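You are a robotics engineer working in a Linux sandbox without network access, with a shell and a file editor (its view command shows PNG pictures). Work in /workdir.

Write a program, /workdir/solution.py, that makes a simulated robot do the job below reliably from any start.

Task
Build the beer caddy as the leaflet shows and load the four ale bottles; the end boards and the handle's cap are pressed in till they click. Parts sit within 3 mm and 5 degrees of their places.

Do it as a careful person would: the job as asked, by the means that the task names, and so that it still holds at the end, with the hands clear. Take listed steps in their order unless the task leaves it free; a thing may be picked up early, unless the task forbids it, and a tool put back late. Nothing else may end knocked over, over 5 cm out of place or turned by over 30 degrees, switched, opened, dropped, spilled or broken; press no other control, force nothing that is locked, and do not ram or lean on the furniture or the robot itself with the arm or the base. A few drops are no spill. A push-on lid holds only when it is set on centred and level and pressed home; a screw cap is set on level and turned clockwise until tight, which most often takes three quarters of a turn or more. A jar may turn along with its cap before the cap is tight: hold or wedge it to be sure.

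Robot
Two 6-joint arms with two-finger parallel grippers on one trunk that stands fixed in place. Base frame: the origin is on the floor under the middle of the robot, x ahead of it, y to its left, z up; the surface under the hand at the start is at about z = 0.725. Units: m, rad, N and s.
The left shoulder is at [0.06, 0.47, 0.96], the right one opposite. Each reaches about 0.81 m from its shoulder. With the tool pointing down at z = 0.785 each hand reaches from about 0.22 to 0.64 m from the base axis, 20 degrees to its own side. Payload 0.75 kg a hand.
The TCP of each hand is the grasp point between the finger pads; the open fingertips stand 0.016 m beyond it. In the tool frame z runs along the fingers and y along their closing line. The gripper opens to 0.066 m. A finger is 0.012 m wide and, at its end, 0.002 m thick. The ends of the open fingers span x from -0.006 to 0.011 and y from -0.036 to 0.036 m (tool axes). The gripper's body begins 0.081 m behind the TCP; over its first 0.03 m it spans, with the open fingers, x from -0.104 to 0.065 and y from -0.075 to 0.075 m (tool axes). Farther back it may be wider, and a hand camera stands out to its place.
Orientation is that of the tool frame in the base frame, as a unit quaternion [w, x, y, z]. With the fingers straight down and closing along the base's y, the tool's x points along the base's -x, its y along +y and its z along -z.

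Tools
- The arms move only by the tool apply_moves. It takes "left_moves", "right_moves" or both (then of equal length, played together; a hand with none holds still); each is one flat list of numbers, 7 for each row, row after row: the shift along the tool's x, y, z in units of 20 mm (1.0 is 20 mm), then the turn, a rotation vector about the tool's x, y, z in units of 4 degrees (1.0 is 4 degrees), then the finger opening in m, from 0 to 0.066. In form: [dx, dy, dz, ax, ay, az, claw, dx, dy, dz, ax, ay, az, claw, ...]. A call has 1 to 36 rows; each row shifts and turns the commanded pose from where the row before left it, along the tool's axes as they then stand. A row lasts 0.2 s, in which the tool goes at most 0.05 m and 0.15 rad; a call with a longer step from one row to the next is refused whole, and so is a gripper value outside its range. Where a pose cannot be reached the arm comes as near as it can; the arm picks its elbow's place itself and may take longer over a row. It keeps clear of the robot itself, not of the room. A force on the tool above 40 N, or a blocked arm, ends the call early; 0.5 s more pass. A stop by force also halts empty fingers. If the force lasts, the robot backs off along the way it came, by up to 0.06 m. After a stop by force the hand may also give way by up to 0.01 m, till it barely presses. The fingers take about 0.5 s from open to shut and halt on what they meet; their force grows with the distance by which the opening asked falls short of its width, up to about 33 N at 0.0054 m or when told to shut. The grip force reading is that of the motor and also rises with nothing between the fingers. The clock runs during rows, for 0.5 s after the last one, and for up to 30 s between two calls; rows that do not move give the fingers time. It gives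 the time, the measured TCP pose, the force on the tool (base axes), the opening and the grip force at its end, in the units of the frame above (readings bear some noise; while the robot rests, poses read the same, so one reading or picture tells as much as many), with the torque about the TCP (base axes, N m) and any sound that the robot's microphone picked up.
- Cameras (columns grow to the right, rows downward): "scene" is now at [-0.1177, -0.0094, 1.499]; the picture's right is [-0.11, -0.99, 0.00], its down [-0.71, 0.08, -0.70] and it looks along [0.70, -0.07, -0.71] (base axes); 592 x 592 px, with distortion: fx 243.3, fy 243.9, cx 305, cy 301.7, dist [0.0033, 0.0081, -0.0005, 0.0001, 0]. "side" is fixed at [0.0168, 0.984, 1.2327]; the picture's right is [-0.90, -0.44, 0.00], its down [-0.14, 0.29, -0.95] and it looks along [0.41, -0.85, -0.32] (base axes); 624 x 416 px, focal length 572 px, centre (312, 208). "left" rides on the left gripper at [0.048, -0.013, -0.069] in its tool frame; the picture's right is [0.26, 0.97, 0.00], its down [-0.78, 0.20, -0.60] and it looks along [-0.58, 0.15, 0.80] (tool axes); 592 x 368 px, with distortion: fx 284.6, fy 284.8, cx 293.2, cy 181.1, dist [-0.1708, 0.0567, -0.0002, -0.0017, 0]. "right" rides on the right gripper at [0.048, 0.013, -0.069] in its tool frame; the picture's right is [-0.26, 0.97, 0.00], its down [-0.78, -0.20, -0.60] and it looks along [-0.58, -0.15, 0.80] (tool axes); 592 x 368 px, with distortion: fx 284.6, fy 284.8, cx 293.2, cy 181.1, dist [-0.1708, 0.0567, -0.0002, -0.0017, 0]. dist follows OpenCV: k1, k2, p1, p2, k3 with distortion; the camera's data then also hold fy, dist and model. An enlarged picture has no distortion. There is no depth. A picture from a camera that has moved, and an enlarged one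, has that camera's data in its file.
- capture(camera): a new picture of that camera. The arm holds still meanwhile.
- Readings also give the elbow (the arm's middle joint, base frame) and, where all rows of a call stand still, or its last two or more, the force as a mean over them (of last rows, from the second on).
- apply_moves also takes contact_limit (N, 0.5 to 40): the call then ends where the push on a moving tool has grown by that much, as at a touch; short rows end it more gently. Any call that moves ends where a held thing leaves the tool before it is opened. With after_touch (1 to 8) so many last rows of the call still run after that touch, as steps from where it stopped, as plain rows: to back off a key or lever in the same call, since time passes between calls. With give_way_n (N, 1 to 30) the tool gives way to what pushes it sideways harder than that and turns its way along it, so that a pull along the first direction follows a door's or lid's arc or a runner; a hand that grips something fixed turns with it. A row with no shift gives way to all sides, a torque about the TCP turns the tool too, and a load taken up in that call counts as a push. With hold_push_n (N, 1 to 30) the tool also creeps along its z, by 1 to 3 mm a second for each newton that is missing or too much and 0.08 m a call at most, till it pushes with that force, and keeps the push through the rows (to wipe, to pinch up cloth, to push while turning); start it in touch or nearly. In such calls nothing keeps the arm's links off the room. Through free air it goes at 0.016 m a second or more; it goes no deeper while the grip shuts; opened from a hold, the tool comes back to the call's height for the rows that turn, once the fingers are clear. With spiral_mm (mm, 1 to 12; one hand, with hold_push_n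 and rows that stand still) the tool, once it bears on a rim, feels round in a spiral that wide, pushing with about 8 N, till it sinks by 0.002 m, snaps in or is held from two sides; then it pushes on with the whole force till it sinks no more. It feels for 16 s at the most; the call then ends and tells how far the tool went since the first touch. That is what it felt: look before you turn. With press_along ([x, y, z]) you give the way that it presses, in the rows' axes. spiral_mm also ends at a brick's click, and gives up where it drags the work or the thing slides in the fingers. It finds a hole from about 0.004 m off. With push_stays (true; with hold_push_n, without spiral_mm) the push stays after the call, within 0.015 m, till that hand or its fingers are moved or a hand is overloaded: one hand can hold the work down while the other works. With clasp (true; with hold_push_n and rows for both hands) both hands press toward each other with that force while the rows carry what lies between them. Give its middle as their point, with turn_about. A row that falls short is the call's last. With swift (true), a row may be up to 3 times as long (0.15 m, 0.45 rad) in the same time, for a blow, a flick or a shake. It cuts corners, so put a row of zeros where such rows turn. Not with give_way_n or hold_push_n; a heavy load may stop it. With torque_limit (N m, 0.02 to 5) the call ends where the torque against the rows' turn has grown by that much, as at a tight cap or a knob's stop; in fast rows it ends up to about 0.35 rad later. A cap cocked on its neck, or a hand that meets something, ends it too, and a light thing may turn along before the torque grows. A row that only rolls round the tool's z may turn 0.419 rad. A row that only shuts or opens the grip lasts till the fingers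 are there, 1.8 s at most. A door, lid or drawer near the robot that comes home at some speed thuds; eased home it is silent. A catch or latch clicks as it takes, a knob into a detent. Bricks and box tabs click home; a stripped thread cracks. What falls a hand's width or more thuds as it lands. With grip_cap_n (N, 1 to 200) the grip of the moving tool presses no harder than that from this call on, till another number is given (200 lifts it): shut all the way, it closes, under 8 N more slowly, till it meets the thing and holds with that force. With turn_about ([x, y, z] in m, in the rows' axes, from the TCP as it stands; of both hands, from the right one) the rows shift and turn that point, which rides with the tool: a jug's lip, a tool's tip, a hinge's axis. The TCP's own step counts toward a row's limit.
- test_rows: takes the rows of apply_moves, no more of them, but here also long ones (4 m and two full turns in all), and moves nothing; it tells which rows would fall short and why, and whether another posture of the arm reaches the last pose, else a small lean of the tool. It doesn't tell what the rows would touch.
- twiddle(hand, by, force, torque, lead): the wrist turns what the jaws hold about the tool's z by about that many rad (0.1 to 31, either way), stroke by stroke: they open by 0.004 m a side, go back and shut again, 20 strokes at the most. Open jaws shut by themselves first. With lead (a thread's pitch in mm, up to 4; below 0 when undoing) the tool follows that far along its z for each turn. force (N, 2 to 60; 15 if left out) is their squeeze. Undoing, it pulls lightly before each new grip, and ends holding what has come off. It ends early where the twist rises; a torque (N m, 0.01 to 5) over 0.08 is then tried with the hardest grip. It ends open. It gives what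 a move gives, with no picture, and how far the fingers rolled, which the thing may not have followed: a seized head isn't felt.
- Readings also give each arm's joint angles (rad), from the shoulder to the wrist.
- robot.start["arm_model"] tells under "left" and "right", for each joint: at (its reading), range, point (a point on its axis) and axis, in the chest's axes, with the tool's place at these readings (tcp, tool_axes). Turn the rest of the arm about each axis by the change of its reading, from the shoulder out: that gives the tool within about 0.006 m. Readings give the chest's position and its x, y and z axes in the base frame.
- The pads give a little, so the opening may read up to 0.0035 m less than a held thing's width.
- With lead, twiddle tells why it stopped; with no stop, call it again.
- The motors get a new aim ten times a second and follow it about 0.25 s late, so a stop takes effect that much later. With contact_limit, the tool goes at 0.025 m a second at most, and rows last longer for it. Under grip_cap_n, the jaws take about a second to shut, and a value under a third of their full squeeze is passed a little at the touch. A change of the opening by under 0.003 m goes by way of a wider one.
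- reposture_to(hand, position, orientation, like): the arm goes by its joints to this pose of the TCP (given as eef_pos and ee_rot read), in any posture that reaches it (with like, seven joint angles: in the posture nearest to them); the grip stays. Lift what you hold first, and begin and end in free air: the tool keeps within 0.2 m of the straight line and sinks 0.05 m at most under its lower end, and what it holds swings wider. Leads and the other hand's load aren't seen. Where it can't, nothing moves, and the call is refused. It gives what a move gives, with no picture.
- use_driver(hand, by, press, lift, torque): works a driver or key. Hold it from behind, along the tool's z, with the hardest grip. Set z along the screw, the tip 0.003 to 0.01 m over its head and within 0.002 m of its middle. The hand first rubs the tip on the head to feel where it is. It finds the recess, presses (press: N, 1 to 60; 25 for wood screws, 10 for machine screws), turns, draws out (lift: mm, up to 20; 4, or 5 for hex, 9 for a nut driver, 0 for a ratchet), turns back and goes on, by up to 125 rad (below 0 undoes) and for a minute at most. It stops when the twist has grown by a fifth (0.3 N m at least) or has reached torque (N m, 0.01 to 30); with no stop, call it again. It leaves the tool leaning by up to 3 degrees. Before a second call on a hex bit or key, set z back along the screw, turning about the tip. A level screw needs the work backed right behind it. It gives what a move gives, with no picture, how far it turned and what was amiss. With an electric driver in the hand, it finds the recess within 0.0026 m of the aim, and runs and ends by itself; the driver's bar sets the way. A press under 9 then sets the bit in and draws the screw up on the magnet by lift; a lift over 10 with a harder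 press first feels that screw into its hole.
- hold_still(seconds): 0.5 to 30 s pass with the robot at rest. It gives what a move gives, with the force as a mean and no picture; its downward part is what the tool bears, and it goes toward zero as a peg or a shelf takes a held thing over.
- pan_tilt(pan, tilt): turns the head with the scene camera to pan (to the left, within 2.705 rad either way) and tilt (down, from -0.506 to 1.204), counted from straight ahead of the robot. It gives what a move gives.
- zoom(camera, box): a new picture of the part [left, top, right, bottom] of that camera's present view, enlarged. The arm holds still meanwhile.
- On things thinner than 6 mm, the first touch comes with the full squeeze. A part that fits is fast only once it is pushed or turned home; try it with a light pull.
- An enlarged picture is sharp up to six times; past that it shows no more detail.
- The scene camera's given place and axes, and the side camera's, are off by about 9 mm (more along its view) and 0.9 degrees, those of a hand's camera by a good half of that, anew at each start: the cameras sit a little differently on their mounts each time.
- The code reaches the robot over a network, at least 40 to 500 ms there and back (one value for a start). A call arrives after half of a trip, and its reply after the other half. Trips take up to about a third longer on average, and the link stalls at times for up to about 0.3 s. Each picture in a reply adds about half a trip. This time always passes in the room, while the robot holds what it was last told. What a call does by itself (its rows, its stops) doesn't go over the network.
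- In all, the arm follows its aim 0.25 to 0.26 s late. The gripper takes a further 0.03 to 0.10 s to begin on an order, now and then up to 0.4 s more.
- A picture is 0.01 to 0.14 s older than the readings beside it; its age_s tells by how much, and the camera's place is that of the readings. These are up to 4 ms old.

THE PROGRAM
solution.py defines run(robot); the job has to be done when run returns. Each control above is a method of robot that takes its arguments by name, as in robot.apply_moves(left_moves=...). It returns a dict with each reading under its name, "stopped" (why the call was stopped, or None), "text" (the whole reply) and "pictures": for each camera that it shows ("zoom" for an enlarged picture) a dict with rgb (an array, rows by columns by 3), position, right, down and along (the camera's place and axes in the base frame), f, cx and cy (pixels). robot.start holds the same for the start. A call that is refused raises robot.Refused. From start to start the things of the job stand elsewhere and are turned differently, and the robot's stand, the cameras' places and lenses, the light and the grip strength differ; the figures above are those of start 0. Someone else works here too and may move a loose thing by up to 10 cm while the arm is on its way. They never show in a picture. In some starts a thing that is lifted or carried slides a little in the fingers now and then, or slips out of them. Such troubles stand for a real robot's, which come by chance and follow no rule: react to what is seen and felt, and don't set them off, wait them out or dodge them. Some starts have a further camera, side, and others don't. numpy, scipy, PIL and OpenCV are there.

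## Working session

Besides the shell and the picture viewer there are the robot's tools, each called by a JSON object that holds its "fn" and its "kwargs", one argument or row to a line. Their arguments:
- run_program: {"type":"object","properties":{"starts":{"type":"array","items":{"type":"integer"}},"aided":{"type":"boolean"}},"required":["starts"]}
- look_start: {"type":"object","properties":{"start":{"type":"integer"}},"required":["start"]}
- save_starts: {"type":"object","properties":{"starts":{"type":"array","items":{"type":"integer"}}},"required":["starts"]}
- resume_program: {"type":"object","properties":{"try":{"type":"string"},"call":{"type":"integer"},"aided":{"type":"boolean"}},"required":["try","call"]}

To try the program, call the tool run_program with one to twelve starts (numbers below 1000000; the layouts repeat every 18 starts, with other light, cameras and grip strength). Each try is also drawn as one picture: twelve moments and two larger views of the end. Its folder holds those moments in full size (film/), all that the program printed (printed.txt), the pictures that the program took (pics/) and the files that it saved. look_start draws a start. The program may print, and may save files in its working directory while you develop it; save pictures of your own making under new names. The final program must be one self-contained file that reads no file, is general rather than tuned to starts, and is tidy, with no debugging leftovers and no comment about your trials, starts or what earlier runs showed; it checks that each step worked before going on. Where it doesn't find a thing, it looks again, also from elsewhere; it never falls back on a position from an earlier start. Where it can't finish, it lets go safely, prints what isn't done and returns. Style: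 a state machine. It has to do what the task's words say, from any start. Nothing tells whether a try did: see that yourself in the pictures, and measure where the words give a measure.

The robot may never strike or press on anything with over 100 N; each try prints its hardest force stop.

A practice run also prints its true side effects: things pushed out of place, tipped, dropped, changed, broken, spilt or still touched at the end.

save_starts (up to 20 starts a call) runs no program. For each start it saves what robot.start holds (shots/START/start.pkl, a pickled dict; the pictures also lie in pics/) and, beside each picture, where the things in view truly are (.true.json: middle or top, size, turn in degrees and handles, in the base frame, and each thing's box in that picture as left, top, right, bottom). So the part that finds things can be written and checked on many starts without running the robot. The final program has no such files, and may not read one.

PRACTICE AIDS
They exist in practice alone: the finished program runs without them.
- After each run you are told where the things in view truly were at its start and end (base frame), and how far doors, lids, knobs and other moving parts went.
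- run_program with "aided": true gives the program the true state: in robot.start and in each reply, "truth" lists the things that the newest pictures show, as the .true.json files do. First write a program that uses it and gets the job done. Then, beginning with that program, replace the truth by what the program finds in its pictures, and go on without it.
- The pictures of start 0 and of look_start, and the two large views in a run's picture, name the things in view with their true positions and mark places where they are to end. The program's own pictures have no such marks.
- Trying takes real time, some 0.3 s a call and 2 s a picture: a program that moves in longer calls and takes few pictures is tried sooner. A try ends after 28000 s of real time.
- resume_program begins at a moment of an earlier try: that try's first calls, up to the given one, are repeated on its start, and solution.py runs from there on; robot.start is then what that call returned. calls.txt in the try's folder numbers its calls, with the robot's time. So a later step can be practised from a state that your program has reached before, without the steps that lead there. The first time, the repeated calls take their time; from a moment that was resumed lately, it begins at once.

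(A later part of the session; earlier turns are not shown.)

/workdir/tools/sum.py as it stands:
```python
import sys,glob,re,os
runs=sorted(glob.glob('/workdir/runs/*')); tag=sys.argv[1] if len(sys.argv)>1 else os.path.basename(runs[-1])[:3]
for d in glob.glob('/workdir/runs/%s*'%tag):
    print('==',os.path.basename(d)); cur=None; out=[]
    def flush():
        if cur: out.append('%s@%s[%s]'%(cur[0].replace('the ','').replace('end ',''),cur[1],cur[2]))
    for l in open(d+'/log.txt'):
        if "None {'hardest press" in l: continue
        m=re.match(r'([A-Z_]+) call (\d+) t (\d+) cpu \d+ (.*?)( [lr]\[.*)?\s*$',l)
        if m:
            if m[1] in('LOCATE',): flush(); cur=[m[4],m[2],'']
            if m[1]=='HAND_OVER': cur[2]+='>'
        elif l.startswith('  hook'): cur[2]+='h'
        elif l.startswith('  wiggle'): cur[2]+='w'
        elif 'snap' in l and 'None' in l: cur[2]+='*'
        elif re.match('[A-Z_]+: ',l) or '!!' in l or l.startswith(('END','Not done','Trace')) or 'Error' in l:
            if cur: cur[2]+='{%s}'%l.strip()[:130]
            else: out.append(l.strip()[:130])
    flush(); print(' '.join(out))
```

```bash
cd /workdir && python3 tools/sum.py 2>&1 | tail -60; grep -v '^      see' runs/047_start122/log.txt | tail -70 | cut -c1-220
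```

```text
== 047_start124
aside bottle@63[>] aside cap@104[] base@127[] right board@150[h*] left board@186[h*] back slat@230[] front slat@270[] handle@308[hh] handle's cap@370[] aside bottle@375[] handle's cap@398[{GRASP: the fingers shut to 0 mm, not on the cap}] aside bottle@422[] handle's cap@450[h*] back left bottle@506[>h] back right bottle@567[h] front left bottle@614[wh] front right bottle@667[{GRASP: the bottle has left the fingers}h{END DONE call 737 t 1718 cpu 112 finished 11}]
== 047_start111
base@76[] right board@101[>h*] left board@161[>h*] back slat@231[www] front slat@281[www] handle@345[hh] handle's cap@412[] aside bottle@423[] handle's cap@448[hw*] back left bottle@496[h] back right bottle@548[h] front left bottle@594[h] front right bottle@641[h{END DONE call 695 t 1813 cpu 99 finished 11}]
== 047_start113
aside bottle@56[] base@79[] right board@106[h*] left board@139[h*] back slat@193[w] front slat@257[] handle@299[hhh] handle's cap@374[] aside bottle@379[] handle's cap@403[h*] back left bottle@440[h] back right bottle@487[wh] front left bottle@536[h] front right bottle@583[h{END DONE call 633 t 1399 cpu 73 finished 11}]
== 047_start122
aside cap@58[{GRASP: the cap is no longer seen where it was}] aside cap@75[] base@97[] right board@119[>h*] left board@185[h*] back slat@221[] aside bottle@226[] back slat@253[>ww] front slat@321[www] handle@381[{!! call 397 t 926.2 stopped in row 9 (left hand): the held thing left the tool; the commanded pose is now the measured one {'heard}{CARRY: stopped in row 9 (left hand): the held thing left the tool; the commanded pose is now the measured one}{PLAN: there is no way to move the handle}] handle@421[{PLAN: there is no way to move the handle}] handle@431[{PLAN: there is no way to move the handle}] handle@441[{PLAN: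 there is no way to move the handle}{END RECOVER call 446 t 1048 cpu 70 finished 5}]
  watch 305 off [-2.4 -0.  33.6] [-2.2 -0.  33.4] rot [-0.1  0.4 -0.1] doubt [0.1 0.2 0.2] caddy [448.3 -83.7] -0.2
  watch 309 off [-0.1  0.7 19.9] [-0.2  0.7 19. ] rot [-0.3  0.1  0.1] doubt [0.1 0.2 0.2] caddy [448.3 -83.7] -0.2
  wiggle 17.9 2.5 1.0
  watch 313 off [-0.1 -0.2 13.6] [-0.4 -0.2 12.6] rot [-0.3  0.5  0.1] doubt [0.1 0.2 0.2] caddy [446.1 -84.7] -0.3
  watch 317 off [-0.2 -0.4  0.9] [-0.3 -0.4  1. ] rot [0.  0.2 0. ] doubt [0.1 0.2 0.2] caddy [446.  -84.8] -0.3
RELEASE call 317 t 746 cpu 49 the back slat 
  grip right 318 0.026000000000000002 -> 26.1
CHECK call 319 t 752 cpu 49 the back slat 
  seated? [-0.2  0.1  0.4  0.3 -0.  -0. ]
CHOOSE call 321 t 754 cpu 50 the back slat 
LOCATE call 321 t 754 cpu 50 the front slat 
PLAN call 326 t 771 cpu 51 the front slat 
GRASP call 326 t 771 cpu 52 the front slat l[  0 -11  33] z[-0.  -0.3 -0.9][0.6 0.9 1.2 0.4 0.9 1.8]
  grip left 334 0 -> 7.3
PLAN call 336 t 800 cpu 52 the front slat 
CARRY call 336 t 800 cpu 52 the front slat 
FIT call 337 t 808 cpu 52 the front slat 
  watch 341 off [-1.8 -0.9 71.5] [-1.3 -0.9 72.7] rot [-0.4  0.1  0.2] doubt [0.1 0.2 0.2] caddy [446.  -84.9] -0.3
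  watch 347 off [ 1.4 -0.4 38.9] [ 2.  -0.1 47.9] rot [-3.1 -0.5  0.2] doubt [0.1 0.2 0.2] caddy [446.  -84.8] -0.3
  watch 353 off [ 0.1 -0.  46.2] [ 0.3 -0.  46.2] rot [-0.   0.1  0. ] doubt [0.1 0.2 0.2] caddy [446.  -84.9] -0.3
  watch 357 off [ 1.4 -1.  37.1] [ 0.8 -1.  37.6] rot [-0.2 -0.1 -0.2] doubt [0.1 0.2 0.2] caddy [446.  -84.9] -0.3
  wiggle 35.5 2.5 1.0
  watch 361 off [-0.4 -1.7 34.4] [ 0.3 -1.7 34.6] rot [-0.1  0.   0.2] doubt [0.1 0.2 0.2] caddy [445.6 -84.1] -0.6
  watch 365 off [ 0.  -1.6 21.1] [ 0.4 -1.6 20.3] rot [ 0.3 -0.   0.1] doubt [0.1 0.2 0.2] caddy [445.7 -84.1] -0.5
  wiggle 18.2 2.5 1.0
  watch 369 off [ 0.3 -1.2 18. ] [ 0.3 -1.2 18.4] rot [-0.1  0.1  0. ] doubt [0.1 0.2 0.2] caddy [445.6 -84. ] -0.6
  wiggle 16.3 2.5 1.5
  watch 373 off [-1.2 -0.8 11.2] [-0.9 -0.8 10.1] rot [0.4 0.6 0.1] doubt [0.1 0.2 0.2] caddy [444.7 -82.8] -1.0
  watch 377 off [-0.5 -0.2 -0.3] [-0.8 -0.2 -0.6] rot [ 0.1  0.1 -0.1] doubt [0.1 0.2 0.2] caddy [444.9 -83.1] -0.9
RELEASE call 377 t 873 cpu 56 the front slat 
  grip left 378 0.026000000000000002 -> 25.7
CHECK call 379 t 878 cpu 56 the front slat 
  seated? [-0.6  0.2 -0.7 -0.1 -0.1 -0.3]
CHOOSE call 381 t 884 cpu 56 the front slat 
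LOCATE call 381 t 884 cpu 56 the handle 
PLAN call 389 t 905 cpu 57 the handle 
GRASP call 389 t 905 cpu 57 the handle l[ 0  4 -9] z[-0. -0. -1.][ 0.6  0.6  1.8 -0.   0.7  2. ]
  grip left 394 0 -> 28.4
PLAN call 396 t 923 cpu 58 the handle 
CARRY call 396 t 923 cpu 58 the handle 
   !! call 397 t 926.2 stopped in row 9 (left hand): the held thing left the tool; the commanded pose is now the measured one {'heard': 'thud', 'stopped in row 9 (left hand)': 'the held thing left the tool; the commanded
CARRY: stopped in row 9 (left hand): the held thing left the tool; the commanded pose is now the measured one
RECOVER call 397 t 926 cpu 58 the handle 
  grip left 398 0.048 -> 48.2
   spot 405 left handle False
   spot 407 left handle False
   spot 410 left handle [453. 256.]
  seated? [ -47.  -177.8 -248.    -1.1   -1.4   -1.3]
PLAN call 415 t 970 cpu 65 the handle 
PLAN: there is no way to move the handle
RECOVER call 415 t 970 cpu 66 the handle 
  seated? [ -46.3 -176.7 -249.9   -1.4   -1.3   -1.3]
CHOOSE call 421 t 988 cpu 66 the handle 
LOCATE call 421 t 988 cpu 66 the handle 
PLAN call 426 t 999 cpu 67 the handle 
PLAN: there is no way to move the handle
RECOVER call 426 t 999 cpu 67 the handle 
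  seated? [   0.1 -180.5 -250.9   -0.4   -1.3   -1.3]
CHOOSE call 431 t 1016 cpu 68 the handle 
LOCATE call 431 t 1016 cpu 68 the handle 
PLAN call 436 t 1025 cpu 68 the handle 
PLAN: there is no way to move the handle
RECOVER call 436 t 1025 cpu 68 the handle 
  seated? [   0.1 -179.9 -251.3   -0.1   -1.4   -1.3]
CHOOSE call 441 t 1039 cpu 69 the handle 
LOCATE call 441 t 1039 cpu 69 the handle 
PLAN call 446 t 1048 cpu 70 the handle 
PLAN: there is no way to move the handle
RECOVER call 446 t 1048 cpu 70 the handle 
END RECOVER call 446 t 1048 cpu 70 finished 5
```

```bash
cd /workdir && cat src/j_skill.py
```

```text
# ---------------------------------------------------------------- moving one part

HANDLE_SEAT = pose(rot(np.pi / 2 * X), (0, 0.0905, 0.195))
CAP_ON_HANDLE = shift(0.181 * Z)


class Transfer:
    """Takes one part to its berth; this plain kind sets it down on the bench.

    A depth is the part's distance from its seat along OUT. PROBES are the points that lead the way in.
    """

    OUT, ENTRY, PROBES = Z, None, [ZERO]
    TOLERANCE, PLAY, CLICKS, FORCES = 3 * MM, 1, False, (5, 8, 11, 15, 20)

    def __init__(self, scene, title, part, host, seat):
        self.scene, self.title, self.part, self.host, self.seat = scene, title, part, host, seat
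        self.berth = Berth(host, seat @ SYMMETRIES[part.name], list(np.array(self.entry()) * MM))
        self.cost, self.holds, self.cameras = np.inf, [], []
        self.lead, self.out = np.mean(self.PROBES, 0), np.array(self.OUT)
        self.origin, self.clicks, self.begun = part.world(), scene.clicks, False

    def entry(self):
        return self.ENTRY or [LIFTS[self.part.name] / MM * Z, ZERO]

    def way_back(self):
        back = Transfer(self.scene, None, self.part, None, self.origin)
        back.origin = self.origin
        return back

    @property
    def arm(self):
        return self.scene.holder(self.part)

    def lies_flat(self):
        return not self.arm and self.part.name in GRIPS_WHEN_FLAT and abs(self.part.tilt() - np.pi / 2) < 30 * DEG

    def plan(self, ignore=()):
        agreed = [hold.at for hold in self.holds[1:]]
        grips = self.arm.grips if self.arm else (GRIPS_WHEN_FLAT if self.lies_flat() else GRIPS)[self.part.name]
        plan = Planner(self.scene, self.part, self.berth, self.lift(), ignore, agreed).best(grips)
        if plan:
            self.cost, self.holds, self.seat = plan.cost, plan.holds, plan.seat
        return bool(plan)

    def close_on(self, hold):
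        """Goes to the part, makes sure that it is still there and shuts the fingers on it."""
        scene, part, arm = self.scene, self.part, hold.arm
        part.relabel(hold.at)
        expected, ready = part.middle(), hold.grip @ shift(-hold.kind.back * Z)
        arm.grips, arm.claw = hold.kind, hold.kind.opening
        arm.travel(part.world() @ ready)
        for _ in range(3):
            arm.settle(part.world() @ ready)
            scene.unsettle(part, 1, 0.5)
            if not any(scene.look(camera, part).all() for camera in (arm.camera, *scene.fixed)):
                raise Setback(f"the {part.name} is no longer seen where it was")
            if norm(part.middle() - expected) > 0.015:
                raise Setback(f"the {part.name} has moved")
            if arm.miss(part.world() @ ready) < 3 * MM:
                break
        arm.glide(part.world() @ hold.grip)
        if arm.miss(part.world() @ hold.grip) > 2.5 * MM:
            arm.glide(part.world() @ hold.grip)
        arm.grip(0)
        if not arm.has_hold():
            raise Setback(f"the fingers shut to {arm.width / MM:.0f} mm, not on the {part.name}")

    def seize(self, arm):
        self.part.attach(arm.tool)
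        self.part.loosen(spread_of((1.5, 2, 1.5), 2.5), inv(self.part.T))
        arm.held, self.begun = self.part, True

    def grasp(self):
        arm = self.holds[0].arm
        self.scene.other(arm).retire()
        self.close_on(self.holds[0])
        self.origin = self.part.world()
        self.seize(arm)
        arm.glide(shift(self.lift()) @ arm.pose_at(arm.aim), pace=0.006)
        self.check_hold()
        self.scene.look(arm.camera, self.part)

    def hoist(self):
        """Takes a heavy part that lies flat by its top and draws that up, so that the part swings upright."""
        scene, part, grips = self.scene, self.part, GRIPS_WHEN_FLAT[self.part.name]
        top, poses = part.world()[:3, 2] * grips.poses[0, 2, 3], part.world() @ SYMMETRIES[part.name]
        swing = part.tilt() * unit(np.cross(top, Z))
        arc = [rot(share * swing) @ top - top + 0.04 * share ** 6 * Z for share in np.linspace(0, 1, 7)]
        berth = Berth(None, poses[np.argsort(np.abs(poses[:, 2, 0]))[:2]], arc[::-1])
        hold = Planner(scene, part, berth).easiest(scene.arms, grips)
        scene.other(hold.arm).retire()
        self.close_on(hold)
        self.seize(hold.arm)
        start = self.arm.pose_at(self.arm.aim)
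        self.play(*(self.arm.stroke(shift(by) @ start, pace=0.008, dwell=0) for by in arc[1:]))
        self.check_hold()
        part.reset(self.arm.tool, turn(swing @ start[:3, :3], 0.008 * Z) @ part.T, spread_of(2, 1))
        self.reassess()

    def reassess(self):
        """Measures anew how the part sits in the fingers."""
        self.scene.unsettle(self.part, 4, 5)
        self.scene.look(self.arm.camera, self.part)
        self.scene.view(self.scene.other(self.arm), self.part)

    def check_hold(self):
        if not self.arm.has_hold():
            raise Setback(f"the {self.part.name} has left the fingers")

    def hand_over(self):
        scene, giver, hold = self.scene, self.arm, self.holds[1]
        hold.arm.retire()
        giver.travel(giver.bringing(hold.at))
        self.check_hold()
        scene.unsettle(self.part, 2, 2)
        scene.look(giver.camera, self.part)
        if not scene.view(hold.arm, self.part).all():
            raise Setback(f"the {self.part.name} isn't seen in the {giver.side} hand")
        self.close_on(hold)
        self.seize(hold.arm)
        giver.let_go()
        giver.back_off(giver.grips.back)
        giver.retire()
        self.check_hold()
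        scene.look(hold.arm.camera, self.part)

    def carry(self):
        scene, arm = self.scene, self.arm
        scene.other(arm).retire()
        arm.travel(arm.bringing(self.berth.gate(self.seat)))
        self.check_hold()
        self.enlist(arm)
        scene.unsettle(self.part, 2, 2)

    def enlist(self, *arms):
        """Picks the cameras that watch the fitting."""
        parts, focus = [part for part in (self.host, self.part) if part], apply(self.part.world(), self.lead)
        self.cameras = [arm.camera for arm in arms] + self.scene.witnesses(parts, focus)

    def post_lookout(self):
        """Sends the free hand to where its camera sees the part against the caddy."""
        scene, arm, free, tried = self.scene, self.arm, self.scene.other(self.arm), []
        arm.bound_for = [arm.posture(arm.bringing(self.berth.world(self.seat, by))) for by in self.berth.entry]
        parts, focus, free.claw = (self.host, self.part), apply(self.part.world(), self.lead), OPEN
        try:
            for _ in range(2):
                free.travel(scene.vantage(free, parts, focus, distances=(0.2, 0.45), heights=(10, 70), unlike=tried))
                self.enlist(free, arm)
                if self.watch():
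                    return
                tried.append(free.q)
        finally:
            arm.bound_for = []
        raise Setback(f"the {self.part.name} isn't seen in the {arm.side} hand")

    def watch(self):
        """Measures the held part against the caddy; tells whether it was seen from outside the hand."""
        self.check_hold()
        self.scene.unsettle(self.part, 0.8, 0.8)
        self.scene.unsettle(self.host, 0.5, 0.2)
        seen, witnessed = np.zeros(2, bool), False
        for camera in self.cameras:
            shown = self.scene.look(camera, self.host, self.part, steady=seen.all() and witnessed)
            seen |= shown
            witnessed |= shown[1] and camera is not self.arm.camera
        if not seen.all() and self.scene.other(self.arm).camera in self.cameras:
            raise Setback(f"the {self.part.name if seen[0] else 'caddy'} isn't seen where it was")
        return witnessed

    def offsets(self):
        """Where the probes are from their seats, in the host's axes."""
        return apply(self.part.seen_from(self.host), self.PROBES) - apply(self.seat, self.PROBES)

    def depth(self):
        return (self.offsets() @ self.out).max()

    def goal(self, depth, aside=ZERO, lean=ZERO):
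        """The tool's pose that holds the part at this depth, set aside and leaning about its lead."""
        leaning = turn(lean, apply(self.seat, self.lead)) @ self.seat
        return self.arm.bringing(self.berth.world(leaning, depth * self.out + aside))

    def hover(self, depth, within, aside=ZERO, lean=ZERO):
        """Lines the part up in free air."""
        for _ in range(4):
            self.arm.settle(self.goal(depth, aside, lean))
            self.watch()
            if np.abs((self.offsets() - depth * self.out - aside) / within).max() < MM:
                break

    def bear(self, depth, force, aside=ZERO, lean=ZERO, drag=ZERO, dwell=2):
        """Rows that take the part to a depth and press it on with force, and sideways with drag."""
        axes, lead = self.berth.axes()[:3, :3], apply(self.part.T, self.lead)
        return self.arm.stroke(self.goal(depth, aside, lean), (ZERO, -force * axes @ self.out), (lead, axes @ drag),
                               pace=0.003 if force else 0.005, dwell=dwell)

    def play(self, *strokes):
        self.scene.play({self.arm: sum(strokes, [])})

    def approach(self, *depths, aside=ZERO, lean=ZERO):
        """Takes the part through these depths, where nothing is in its way."""
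        self.play(*(self.bear(depth, 0, aside, lean) for depth in depths))
        self.arm.allow_for_lag()
        self.watch()

    def hook(self, gate, forces, start, end, lean):
        """Sets the part on the rim at depth gate, draws it from start to end so that it drops in, and rights it."""
        (touch, press), way = forces, unit(end - start)
        self.play(self.bear(gate, touch, start, lean), self.bear(gate - MM, touch, end, lean, 0.35 * touch * way))
        self.play(self.bear(gate - MM, (touch + press) / 2, drag=0.25 * touch * way), self.bear(gate - 3 * MM, press))

    def wiggle(self, depth, force, ways, reach):
        """Rows that rub the part to and fro on what stops it."""
        return sum([self.bear(depth, force, sign * reach * way, drag=0.3 * force * sign * way, dwell=0)
                    for way in ways for sign in (1, -1)], []) + self.bear(depth, force)

    def is_past(self, gate):
        self.watch()
        return self.depth() < gate - 2 * MM

    def rub_in(self, gate, force, ways, attempts):
        """Rubs the part about till it is past a narrow place at depth gate; tells whether it is."""
        for attempt in range(attempts):
            if self.is_past(gate):
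                return True
            spin = rot(0.6 * attempt * self.out * (len(ways) > 2))
            self.play(self.wiggle(min(self.depth(), gate + 2 * MM) - 2 * MM, force, np.array(ways) @ spin,
                                  (1 + 0.5 * attempt) * MM))
        return self.is_past(gate)

    def pass_gate(self, gate, force, ways):
        self.play(self.bear(gate - 5 * MM, 0), self.bear(gate - 3 * MM, force / 2))
        if not self.rub_in(gate, force, ways, 6):
            raise Setback(f"the {self.part.name} doesn't go in")

    def has_clicked(self):
        return self.CLICKS and self.scene.clicks > self.clicks

    def press(self, clicks):
        """Presses harder and harder till there have been more than so many clicks."""
        for force in self.FORCES:
            if self.scene.clicks == clicks:
                self.play(self.bear(0, force, dwell=3))
        self.play(self.bear(0, WEIGHTS[self.part.name]))

    def press_home(self):
        self.press(self.clicks)
        if not self.has_clicked():
            raise Setback(f"the {self.part.name} didn't click")

    def take_where_seated(self):
        berth = Berth(self.host, self.berth.seats, [ZERO])
        hold = Planner(self.scene, self.part, berth).easiest([self.holds[-1].arm], GRIPS[self.part.name])
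        self.seat, hold.at = hold.at, berth.world(hold.at)
        self.scene.other(hold.arm).retire()
        self.close_on(hold)
        self.seize(hold.arm)

    def fit(self):
        for camera in self.cameras:
            self.scene.look(camera, self.part)
        self.arm.settle(self.goal(LIFTS[self.part.name] - 0.016))
        self.play(self.bear(0, WEIGHTS[self.part.name] + 0.5))

    def release(self):
        arm = self.arm
        self.part.attach(self.host)
        self.part.loosen(spread_of(1.5, 1.5))
        arm.let_go()
        if self.host is None:
            self.part.pin(None, self.seat, spread_of((50, 50, 0.2), (0.05, 0.05, 30)))
        arm.back_off(arm.grips.back)
        return arm

    def way_out(self):
        """The shift that takes the part back along its way in; None if it isn't on that way."""
        offset = apply(inv(self.berth.axes()), self.part.middle()) - apply(self.seat, self.part.shape.middle())
        depth, last = offset @ self.out, np.max(np.array(self.berth.entry) @ self.out)
        if depth < last - 0.005 and norm(offset - depth * self.out) < 0.025:
            return self.berth.axes()[:3, :3] @ self.out * (last - depth)
        return None

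    def lift(self):
        """The shift that frees the part; one that leans is drawn out along itself."""
        up = self.part.world()[:3, 2] if 8 * DEG < self.part.tilt() < 50 * DEG else Z
        return LIFTS[self.part.name] * up / up[2] if self.way_out() is None else self.way_out()

    def withdraw(self):
        if self.way_out() is not None:
            with contextlib.suppress(Setback):
                self.arm.glide(shift(self.way_out()) @ self.arm.tool.world())

    def stand_clear(self):
        """After a setback, opens and draws back each hand that has shut on nothing."""
        for arm in self.scene.arms:
            if arm.held and not arm.has_hold():
                self.part.attach(None)
                self.part.loosen(spread_of(10, 5), shift(self.part.shape.middle()))
                arm.held = None
            if not arm.held and arm.claw <= POKES.opening:
                if not arm.claw:
                    arm.let_go()
                arm.claw = max(arm.claw, 0.02)
                arm.back_off(0.04)

    def is_seated(self):
        """A part that is all the way in is held in line by its seat, so only its depth is judged finely."""
        self.part.relabel(self.berth.world(self.seat))
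        tilt = twist_of(inv(self.seat) @ self.part.seen_from(self.host))[3:] * self.part.measurable[3:]
        return (self.depth() < self.TOLERANCE and np.abs(self.offsets()).max() < 12 * MM and norm(tilt) < 8 * DEG
                and self.has_clicked() == self.CLICKS)

    def check(self, arm):
        """Tells from a fresh view whether the part sits in its place."""
        parts, tried = [part for part in (self.host, self.part) if part], []
        for _ in range(3):
            if self.scene.view(arm, *parts, unlike=tried).all() and self.is_seated():
                if self.host:
                    self.part.reset(self.host, self.seat, spread_of(self.PLAY, 0.3))
                return True
            tried.append(arm.q)
        return False


class BoardFitting(Transfer):
    """The slot is barely wider than the board: one edge goes in first and is slid up to the wall."""

    ENTRY, PROBES = [40 * Z, ZERO], [0.04 * X, -0.04 * X]
    PLAY, CLICKS, RIM = 0.3, True, 13 * MM

    def fit(self):
        self.post_lookout()
        way = Y if self.arm is self.scene.left else -Y
        lean = 6 * DEG * np.cross(Z, way)
        for start, end in ((-2, 0.7), (-2.5, 1.5), (-3, 0), (-2, 2)):
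            self.hover(self.RIM + 6 * MM, (1.2, 1.2, 3), start * MM * way, lean)
            self.hook(self.RIM, (2, 4), start * MM * way, end * MM * way, lean)
            if self.rub_in(self.RIM - 0.5 * MM, 3, [X, Y], 2):
                return self.press_home()
            self.arm.glide(self.goal(self.RIM + 10 * MM))
        raise Setback("the board doesn't go into its slot")


class SlatFitting(Transfer):
    """The slat has to enter the boards' notches, and then its own notches have to take the boards."""

    ENTRY, PROBES = [65 * Z, ZERO], [0.082 * Y, -0.082 * Y]
    TOLERANCE, PLAY = 2 * MM, 0.6

    def fit(self):
        self.post_lookout()
        self.hover(0.045, (1.2, 1.5, 3))
        self.pass_gate(0.0387, 2.5, [Y, X])
        self.pass_gate(0.0183, 2.5, [X, Y])
        self.pass_gate(0.0035, 3.5, [X, Y])


class Prop:
    """The left hand's shut fingertips behind the handle's head."""

    def __init__(self, scene):
        handle, = scene.named("handle")
        self.scene, self.arm, self.handle, self.base = scene, scene.left, handle, handle.parent
        berth = Berth(self.base, HANDLE_SEAT @ SYMMETRIES["handle"], [0.04 * Y, ZERO])
        hold = Planner(scene, handle, berth).easiest([self.arm], POKES)
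        self.touch = hold.at @ hold.grip
        self.arm.claw = POKES.opening
        self.arm.travel(self.pose(self.proud() + 0.03))
        self.arm.settle(self.pose(self.proud() + 0.012))

    def proud(self):
        return self.handle.T[1, 3] - HANDLE_SEAT[1, 3]

    def pose(self, proud):
        return self.base.world() @ shift(proud * Y) @ self.touch

    def bear(self, force):
        """Rows that hold the head at the board against this force."""
        return self.arm.stroke(self.pose(-MM), (ZERO, -force * self.base.world()[:3, 1]), pace=0.003)

    def push_home(self):
        self.scene.play({self.arm: self.bear(1)})
        self.handle.loosen(spread_of((1, 1, 10), 0.5))
        self.handle.relabel(self.base.world() @ HANDLE_SEAT)
        self.handle.pin(self.base, HANDLE_SEAT, spread_of((1, 1, 2), (0.3, 0.3, 90)))
        self.arm.back_off(POKES.back)


class HandleFitting(Transfer):
    """The rod is threaded through both holes; the last stretch is pushed with the fingertips."""

    OUT, ENTRY, PROBES = Y, [218 * Y, 100 * Y, 8.5 * Y], [0.18 * Z]
    NEAR_HOLE, FAR_HOLE = 178.1 * MM, 14.1 * MM

    def goal(self, depth, aside=ZERO, lean=ZERO):
        """The rod is set aside by swinging it, since at the far hole it already lies in the near one."""
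        return super().goal(depth, aside, lean + np.cross(aside, Y) / 0.158)

    def fit(self):
        self.post_lookout()
        self.thread(self.NEAR_HOLE, 7 * DEG)
        for depth in (0.13, 0.08):
            self.play(self.bear(depth, 0))
            if not self.is_past(depth + 0.015):
                raise Setback("the handle binds in the first hole")
        self.thread(self.FAR_HOLE, 0)

    def thread(self, gate, tilt):
        """Puts the thin tip into a hole and then hooks in the rod's shoulder, which meets the board at depth gate."""
        trim = ZERO
        for way in (-Z, -Z, X, -Z, -X, Z) * 2:
            lean, start = tilt * np.cross(Y, way), (-1.2 if tilt else -2) * MM * way
            if tilt and self.depth() > gate + 11 * MM:
                self.play(self.bear(gate + 26 * MM, 0, lean=lean))
                self.hover(gate + 24 * MM, (2, 4, 2), lean=lean)
            elif self.depth() > gate + 11 * MM:
                self.play(self.bear(gate + 20 * MM, 0, trim))
                self.watch()
            else:
                self.play(self.bear(gate + 9 * MM, 0, trim, lean))
            self.play(self.bear(gate + 4 * MM, 0, trim, lean))
            inside = self.is_past(gate + 13 * MM)
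            trim = np.clip(trim - 0.5 * self.offsets()[0] * (X + Z), -4 * MM, 4 * MM)
            if inside:
                self.hook(gate, (0.6, 1), trim + start, trim - start, lean)
                if self.is_past(gate):
                    return
                if self.depth() < gate - 0.8 * MM:
                    self.play(self.bear(gate - 5 * MM, 1))
                    if self.is_past(gate):
                        return
        raise Setback("the handle doesn't go through the hole")

    def release(self):
        arm = super().release()
        self.scene.look(arm.camera, self.host, self.part)
        Prop(self.scene).push_home()
        return arm


class CapFitting(Transfer):
    """The right hand presses the cap on while the left one backs the handle's head."""

    OUT, ENTRY = -Y, [-40 * Y, ZERO]
    TOLERANCE, CLICKS, FORCES, TIP = 6 * MM, True, (5, 8, 10.5, 13), 13 * MM
    prop, push = None, 0

    def bear(self, depth, force, *more, **options):
        self.push = force
        return super().bear(depth, force, *more, **options)

    def play(self, *strokes):
        self.scene.play({self.arm: sum(strokes, []), self.prop.arm: self.prop.bear(self.push)})

    def fit(self):
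        for way in (-Z, X, Z, -X):
            lean = -10 * DEG * np.cross(self.out, way)
            self.post_lookout()
            self.hover(self.TIP + 9 * MM, (1.2, 3, 1.2), -2 * MM * way, lean)
            self.prop = Prop(self.scene)
            self.enlist(self.arm)
            self.hook(self.TIP, (1, 2), -2 * MM * way, MM * way, lean)
            if self.rub_in(self.TIP - MM, 2, round_about(Y), 1):
                return self.press_home()
            self.play(self.bear(self.TIP + 10 * MM, 0))
            self.prop.push_home()
        raise Setback("the cap doesn't go onto the handle")

    def take_where_seated(self):
        super().take_where_seated()
        self.prop = Prop(self.scene)

    def release(self):
        arm = super().release()
        self.part.reset(self.prop.handle, CAP_ON_HANDLE, spread_of(0.5, 1))
        self.prop.push_home()
        return arm


def round_about(axis):
    return np.array([rot(k * np.pi / 3 * axis) @ X for k in range(3)])


class BottleFitting(Transfer):
    """The bottle comes in over the slat and goes down between it and the handle.

    It swings freely between the fingers, so its foot is hooked into the pocket along their closing line.
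    """

    TOLERANCE, RIM = 5 * MM, 14 * MM

    def entry(self):
        return [(40 * np.sign(self.seat[0, 3]), 0, 114), 107 * Z, 50 * Z, ZERO]

    def fit(self):
        outward = np.sign(self.seat[0, 3]) * X
        self.post_lookout()
        self.hover(0.112, (4, 4, 6), 14 * MM * outward)
        self.approach(0.104)
        self.pass_gate(0.093, 1, [X])
        way = unit(self.arm.tool.seen_from(self.host)[:3, 1] * (X + Y))
        way = -way if way @ outward > 0 else way
        lean = 3 * DEG * np.cross(Z, way)
        for start, end in ((-3, 2), (-5, 3), (-3, 4)):
            self.approach(self.RIM + 20 * MM, self.RIM + 7 * MM, aside=start * MM * way, lean=lean)
            self.hook(self.RIM, (1.5, 2.5), start * MM * way, end * MM * way, lean)
            if self.rub_in(self.RIM - 2 * MM, 1.5, round_about(Z), 3):
                return self.play(self.bear(0, WEIGHTS["bottle"]))
        raise Setback("the bottle doesn't go into its pocket")
```

```bash
cd /workdir && cat src/k_job.py
```

```text
# ---------------------------------------------------------------- the job

LEAFLET = [
    ("the right end board", "board", BoardFitting, shift((0, -0.082, 0.009))),
    ("the left end board", "board", BoardFitting, shift((0, 0.082, 0.009))),
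    ("the back slat", "slat", SlatFitting, shift((0.0787, 0, 0.063))),
    ("the front slat", "slat", SlatFitting, shift((-0.0787, 0, 0.063))),
    ("the handle", "handle", HandleFitting, HANDLE_SEAT),
    ("the handle's cap", "cap", CapFitting, HANDLE_SEAT @ CAP_ON_HANDLE),
    ("the back left bottle", "bottle", BottleFitting, shift((0.041, 0.035, 0.008))),
    ("the back right bottle", "bottle", BottleFitting, shift((0.041, -0.035, 0.008))),
    ("the front left bottle", "bottle", BottleFitting, shift((-0.041, 0.035, 0.008))),
    ("the front right bottle", "bottle", BottleFitting, shift((-0.041, -0.035, 0.008))),
]

RACK_PLACES = [("slat", shift((-0.04, 0, 0.008))), ("slat", shift((0.005, 0, 0.008))),
               ("board", pose(rot(np.pi / 2 * Z), (0.052, 0, 0.008))),
               ("board", pose(rot(np.pi / 2 * Z), (0.102, 0, 0.008))),
               ("handle", pose(rot(np.pi / 2 * X), (-0.095, 0.085, 0.026)))]

State = enum.Enum("State", "FIND_BASE CALIBRATE FIND_PARTS CHOOSE LOCATE PLAN HOIST GRASP HAND_OVER CARRY FIT RELEASE "
                           "CHECK MEND INSPECT RECOVER GIVE_UP DONE")


class Job:
    """The state machine. Each state is a method of the same name that returns the next state."""

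    MOST_SETBACKS = 8

    def __init__(self, robot):
        self.scene, self.state = Scene(robot), State.FIND_BASE
        self.base, self.rack, self.brink, *_ = self.scene.lost = [
            self.scene.add(name) for name in ("base", "rack", "brink", *["bottle"] * 4, "cap")]
        for name, place in RACK_PLACES:
            self.scene.add(name, self.rack, place)
        self.station = self.transfer = self.checker = None
        self.finished, self.out_of_sight, self.mended, self.setbacks = {}, [], {}, 0

    def step(self):
        try:
            self.state = getattr(self, self.state.name.lower())()
        except (Setback, self.scene.robot.Refused) as trouble:
            print(f"{self.state.name}: {trouble}")
            self.setbacks += 1
            self.state = State.RECOVER if self.setbacks < self.MOST_SETBACKS else State.GIVE_UP

    def loose(self, *names):
        """The parts of these kinds that are still to be built in, the nearest first."""
        built_in = [transfer.part for transfer in self.finished.values()]
        return sorted((part for part in self.scene.parts if part.name in names and part not in built_in),
                      key=lambda part: part.middle()[0] - 0.3 * part.middle()[1])

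    def find(self, part):
        """Makes sure of where a part is, and searches for it if it isn't where it was."""
        scene = self.scene
        if part not in scene.lost:
            if scene.confirm(part):
                return
            if part.parent:
                self.find(part.parent)
                if scene.confirm(part):
                    return
        transfer, hints = self.transfer, [part.world()]
        handled = transfer and transfer.part is part and transfer.begun
        if handled:
            hints += [transfer.berth.world(transfer.seat), transfer.origin]
        way = np.linspace(*(apply(T, part.shape.middle()) for T in (hints[0], hints[-1])), 5)
        if part.name in TIPPING and (handled or part.name not in RESTS):
            Salvage(scene, [part], way, hints).run([])
        else:
            Search(scene, [part], way, hints).run([scene.free_arm(part.middle()).camera, *scene.fixed])

    def search(self, name):
        """Finds the parts of a kind that haven't been seen yet."""
        missing = [part for part in self.scene.named(name) if part in self.scene.lost]
        if missing:
            Search(self.scene, missing).run(self.scene.fixed)

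    def roll_call(self):
        """Looks again for each loose part that has gone from the fixed cameras' sight."""
        scene, unseen = self.scene, self.loose("bottle", "cap")
        before = scene.belief.save()
        for camera in scene.fixed:
            if unseen:
                unseen = list(itertools.compress(unseen, ~scene.look(camera, *unseen)))
        scene.belief.restore(before)
        for part in unseen:
            if part not in self.out_of_sight:
                self.find(part)
        self.out_of_sight = unseen

    def find_base(self):
        scene = self.scene
        for arm in scene.arms:
            picture = scene.snap(arm.camera, apply(arm.tool.world(), arm.fingers.shape.edges[:, :3]), 0.012)
            scene.belief.fit(picture, [arm.fingers], list, 0.5)
        Search(scene, [self.base]).run([] if self.setbacks else scene.fixed)
        return State.CALIBRATE

    def calibrate(self):
        """Each arm learns its errors from views of the base."""
        scene = self.scene
        for arm in scene.arms:
            scene.other(arm).retire()
            tried, good = [], 0
            while arm.slop and good < 4:
                good += scene.view(arm, self.base, distances=(0.28, 0.46), heights=(50, 88), unlike=tried[-3:]).all()
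                tried.append(arm.q)
                if len(tried) > good + 3:
                    raise Setback("the base isn't seen where it was")
            arm.slop = 0
        return State.FIND_PARTS

    def find_parts(self):
        """Finds the rest of the kit and the bench's front edge, and picks the station where both hands can build."""
        scene = self.scene
        for camera in scene.fixed:
            scene.look(camera, self.base)
        self.search("rack")
        if self.brink in scene.lost:
            Search(scene, [self.brink], self.base.middle() - 0.18 * X).run([scene.right.camera])
        front, rack_y = scene.room[:2, 3] = self.brink.world()[0, 3], self.rack.middle()[1]
        self.search("bottle")
        self.search("cap")
        self.station = shift((max(front + 0.098, 0.34), np.clip(0, rack_y - 0.25, rack_y - 0.218), BENCH_Z))
        return State.CHOOSE

    def choose(self):
        """Takes up the next thing to do: making room, moving the base within reach, or a step of the leaflet."""
        scene = self.scene
        if self.setbacks >= self.MOST_SETBACKS:
            return State.GIVE_UP
        if "the base" not in self.finished:
            for part in self.loose("bottle") + self.loose("cap"):
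                if self.station_gap(part.name, part.middle()) < -0.005:
                    if not self.put_aside(part):
                        raise Setback(f"there is no place to put the {part.name} aside")
                    return State.LOCATE
            self.transfer = Transfer(scene, "the base", self.base, None, self.station)
            return State.LOCATE
        self.base.relabel(self.station)
        for transfer in self.doubtful_joints():
            if self.mended.get(transfer) != scene.pops and scene.pops < self.MOST_SETBACKS:
                self.transfer, self.mended[transfer] = transfer, scene.pops
                return State.MEND
        for title, name, kind, seat in LEAFLET:
            if title not in self.finished:
                options = [kind(scene, title, part, self.base, seat) for part in self.loose(name)]
                direct = (option for option in options if option.plan() and len(option.holds) == 1)
                self.transfer = next(direct, options[0])
                return State.LOCATE
        return State.INSPECT

    def doubtful_joints(self):
        """All that was clicked in, if one joint has popped open and hasn't clicked since."""
        joints = [transfer for transfer in self.finished.values() if transfer.CLICKS]
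        return joints if self.scene.clicks - self.scene.pops < len(joints) else []

    def station_gap(self, name, spots):
        """How far a part that stands at these spots keeps out of the room needed for building."""
        half = (0.15, 0.165) if name == "bottle" else (0.135, 0.15)
        return (np.abs(spots - self.station[:3, 3])[..., :2] - half).max(-1)

    def free_spots(self, part):
        """Spots on the bench, to the right of the station, where the part could wait; the best first."""
        room, radius = self.scene.room, part.shape.corners[:, 0].max()
        spots = apply(room, grid(np.arange(15 + radius / MM, 295, 10), range(-560, -100, 10), [0]))
        gaps = np.min([np.abs(apply(inv(self.base.world()), spots)[:, :2]).max(1) - 0.1 - radius,
                       spots[:, 1] - room[1, 3] + 0.59 - radius,
                       self.station_gap(part.name, spots) + 0.015,
                       *(np.linalg.norm((spots - other.middle())[:, :2], axis=1) - 0.03 - radius
                         for other in self.loose("bottle", "cap") if other is not part)], 0)
        ways = np.linalg.norm((spots - part.middle())[:, :2], axis=1)
        costs = ways - 6 * np.minimum(gaps, 0.05) + spots[:, 0] * (1 if part.name == "cap" else -1)
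        costs[(gaps < 0.015) | (ways < 0.04) | (spots[:, 1] > self.station[1, 3] - 0.09)] = np.inf
        while np.isfinite(costs.min()):
            spot = spots[costs.argmin()]
            costs[np.linalg.norm(spots - spot, axis=1) < 0.035] = np.inf
            yield shift(spot)

    def put_aside(self, part, helps=lambda: True):
        """Takes up moving the part to a free spot where that helps; tells whether there is one."""
        was, options = part.T, []
        for rank, spot in for_at_most(40, zip(range(14), self.free_spots(part))):
            part.T = spot
            useful = helps()
            part.T = was
            transfer = Transfer(self.scene, None, part, None, spot)
            if useful and transfer.plan():
                options.append((transfer.cost + 0.7 * rank, transfer))
                if transfer.cost < 4 or len(options) == 4:
                    break
        if options:
            self.transfer = min(options, key=lambda option: option[0])[1]
        return bool(options)

    def locate(self):
        self.roll_call()
        self.find(self.transfer.part)
        return State.PLAN

    def plan(self):
        transfer = self.transfer
        if transfer.lies_flat() and WEIGHTS[transfer.part.name] > 1:
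            return State.HOIST
        if transfer.plan():
            if not transfer.arm:
                return State.GRASP
            return State.CARRY if len(transfer.holds) == 1 else State.HAND_OVER
        if transfer.arm and transfer.title and self.setbacks >= 3:
            self.transfer = transfer.way_back()
            return State.PLAN
        bottles = [part for part in self.loose("bottle") if part is not transfer.part]
        if bottles and not transfer.arm and transfer.plan(ignore=bottles):
            orders = (order for count in range(len(bottles)) for order in itertools.permutations(bottles, count + 1))
            for first, *others in for_at_most(50, orders):
                if transfer.plan([first, *others]) and self.put_aside(first, lambda: transfer.plan(others)):
                    return State.LOCATE
        raise Setback(f"there is no way to move the {transfer.part.name}")

    def hoist(self):
        self.transfer.hoist()
        return State.PLAN

    def grasp(self):
        self.transfer.grasp()
        return State.PLAN

    def hand_over(self):
        self.transfer.hand_over()
        return State.PLAN

    def carry(self):
        self.transfer.carry()
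        return State.FIT

    def fit(self):
        self.transfer.fit()
        return State.RELEASE

    def release(self):
        self.checker = self.transfer.release()
        return State.CHECK

    def check(self):
        transfer = self.transfer
        if not transfer.check(self.checker):
            raise Setback(f"the {transfer.part.name} doesn't sit in its place")
        if transfer.title:
            self.finished[transfer.title], self.setbacks = transfer, 0
        return State.CHOOSE

    def mend(self):
        """Presses a part home once more."""
        self.transfer.take_where_seated()
        self.transfer.press(self.scene.clicks)
        return State.RELEASE

    def inspect(self):
        """Takes a last look at the whole caddy and brings the hands clear."""
        self.transfer = None
        self.find(self.base)
        for arm in self.scene.arms:
            arm.retire()
        print("Not done: a joint popped open." if self.doubtful_joints() else "The caddy is built and loaded.")
        return State.DONE

    def recover(self):
        """Frees the hands, finds out where things are now and takes the step up again."""
        scene, transfer = self.scene, self.transfer
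        if self.station is None:
            return State.FIND_BASE
        if transfer is None:
            return State.CHOOSE
        transfer.stand_clear()
        if transfer.arm:
            if transfer.has_clicked():
                return State.RELEASE
            transfer.withdraw()
            transfer.reassess()
        else:
            self.find(transfer.part)
        if transfer.host:
            self.find(transfer.host)
        if not transfer.arm and transfer.is_seated():
            transfer.part.attach(transfer.host)
            self.checker = scene.free_arm(transfer.part.middle())
            return State.CHECK
        in_the_way = self.station_gap(transfer.part.name, transfer.part.middle()) < 0
        return State.PLAN if transfer.arm or transfer.host and (in_the_way or self.setbacks < 2) else State.CHOOSE

    def give_up(self):
        """Puts a part that is still held back where it came from, and tells what is left to do."""
        transfer = self.transfer
        if transfer and transfer.arm and self.setbacks < self.MOST_SETBACKS + 3:
            if transfer.has_clicked():
                return State.RELEASE
            transfer.withdraw()
            self.transfer = transfer.way_back()
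            return State.PLAN
        print("Not done:", ", ".join(title for title, *_ in LEAFLET if title not in self.finished))
        return State.DONE


def run(robot):
    job = Job(robot)
    while job.state is not State.DONE:
        job.step()
```

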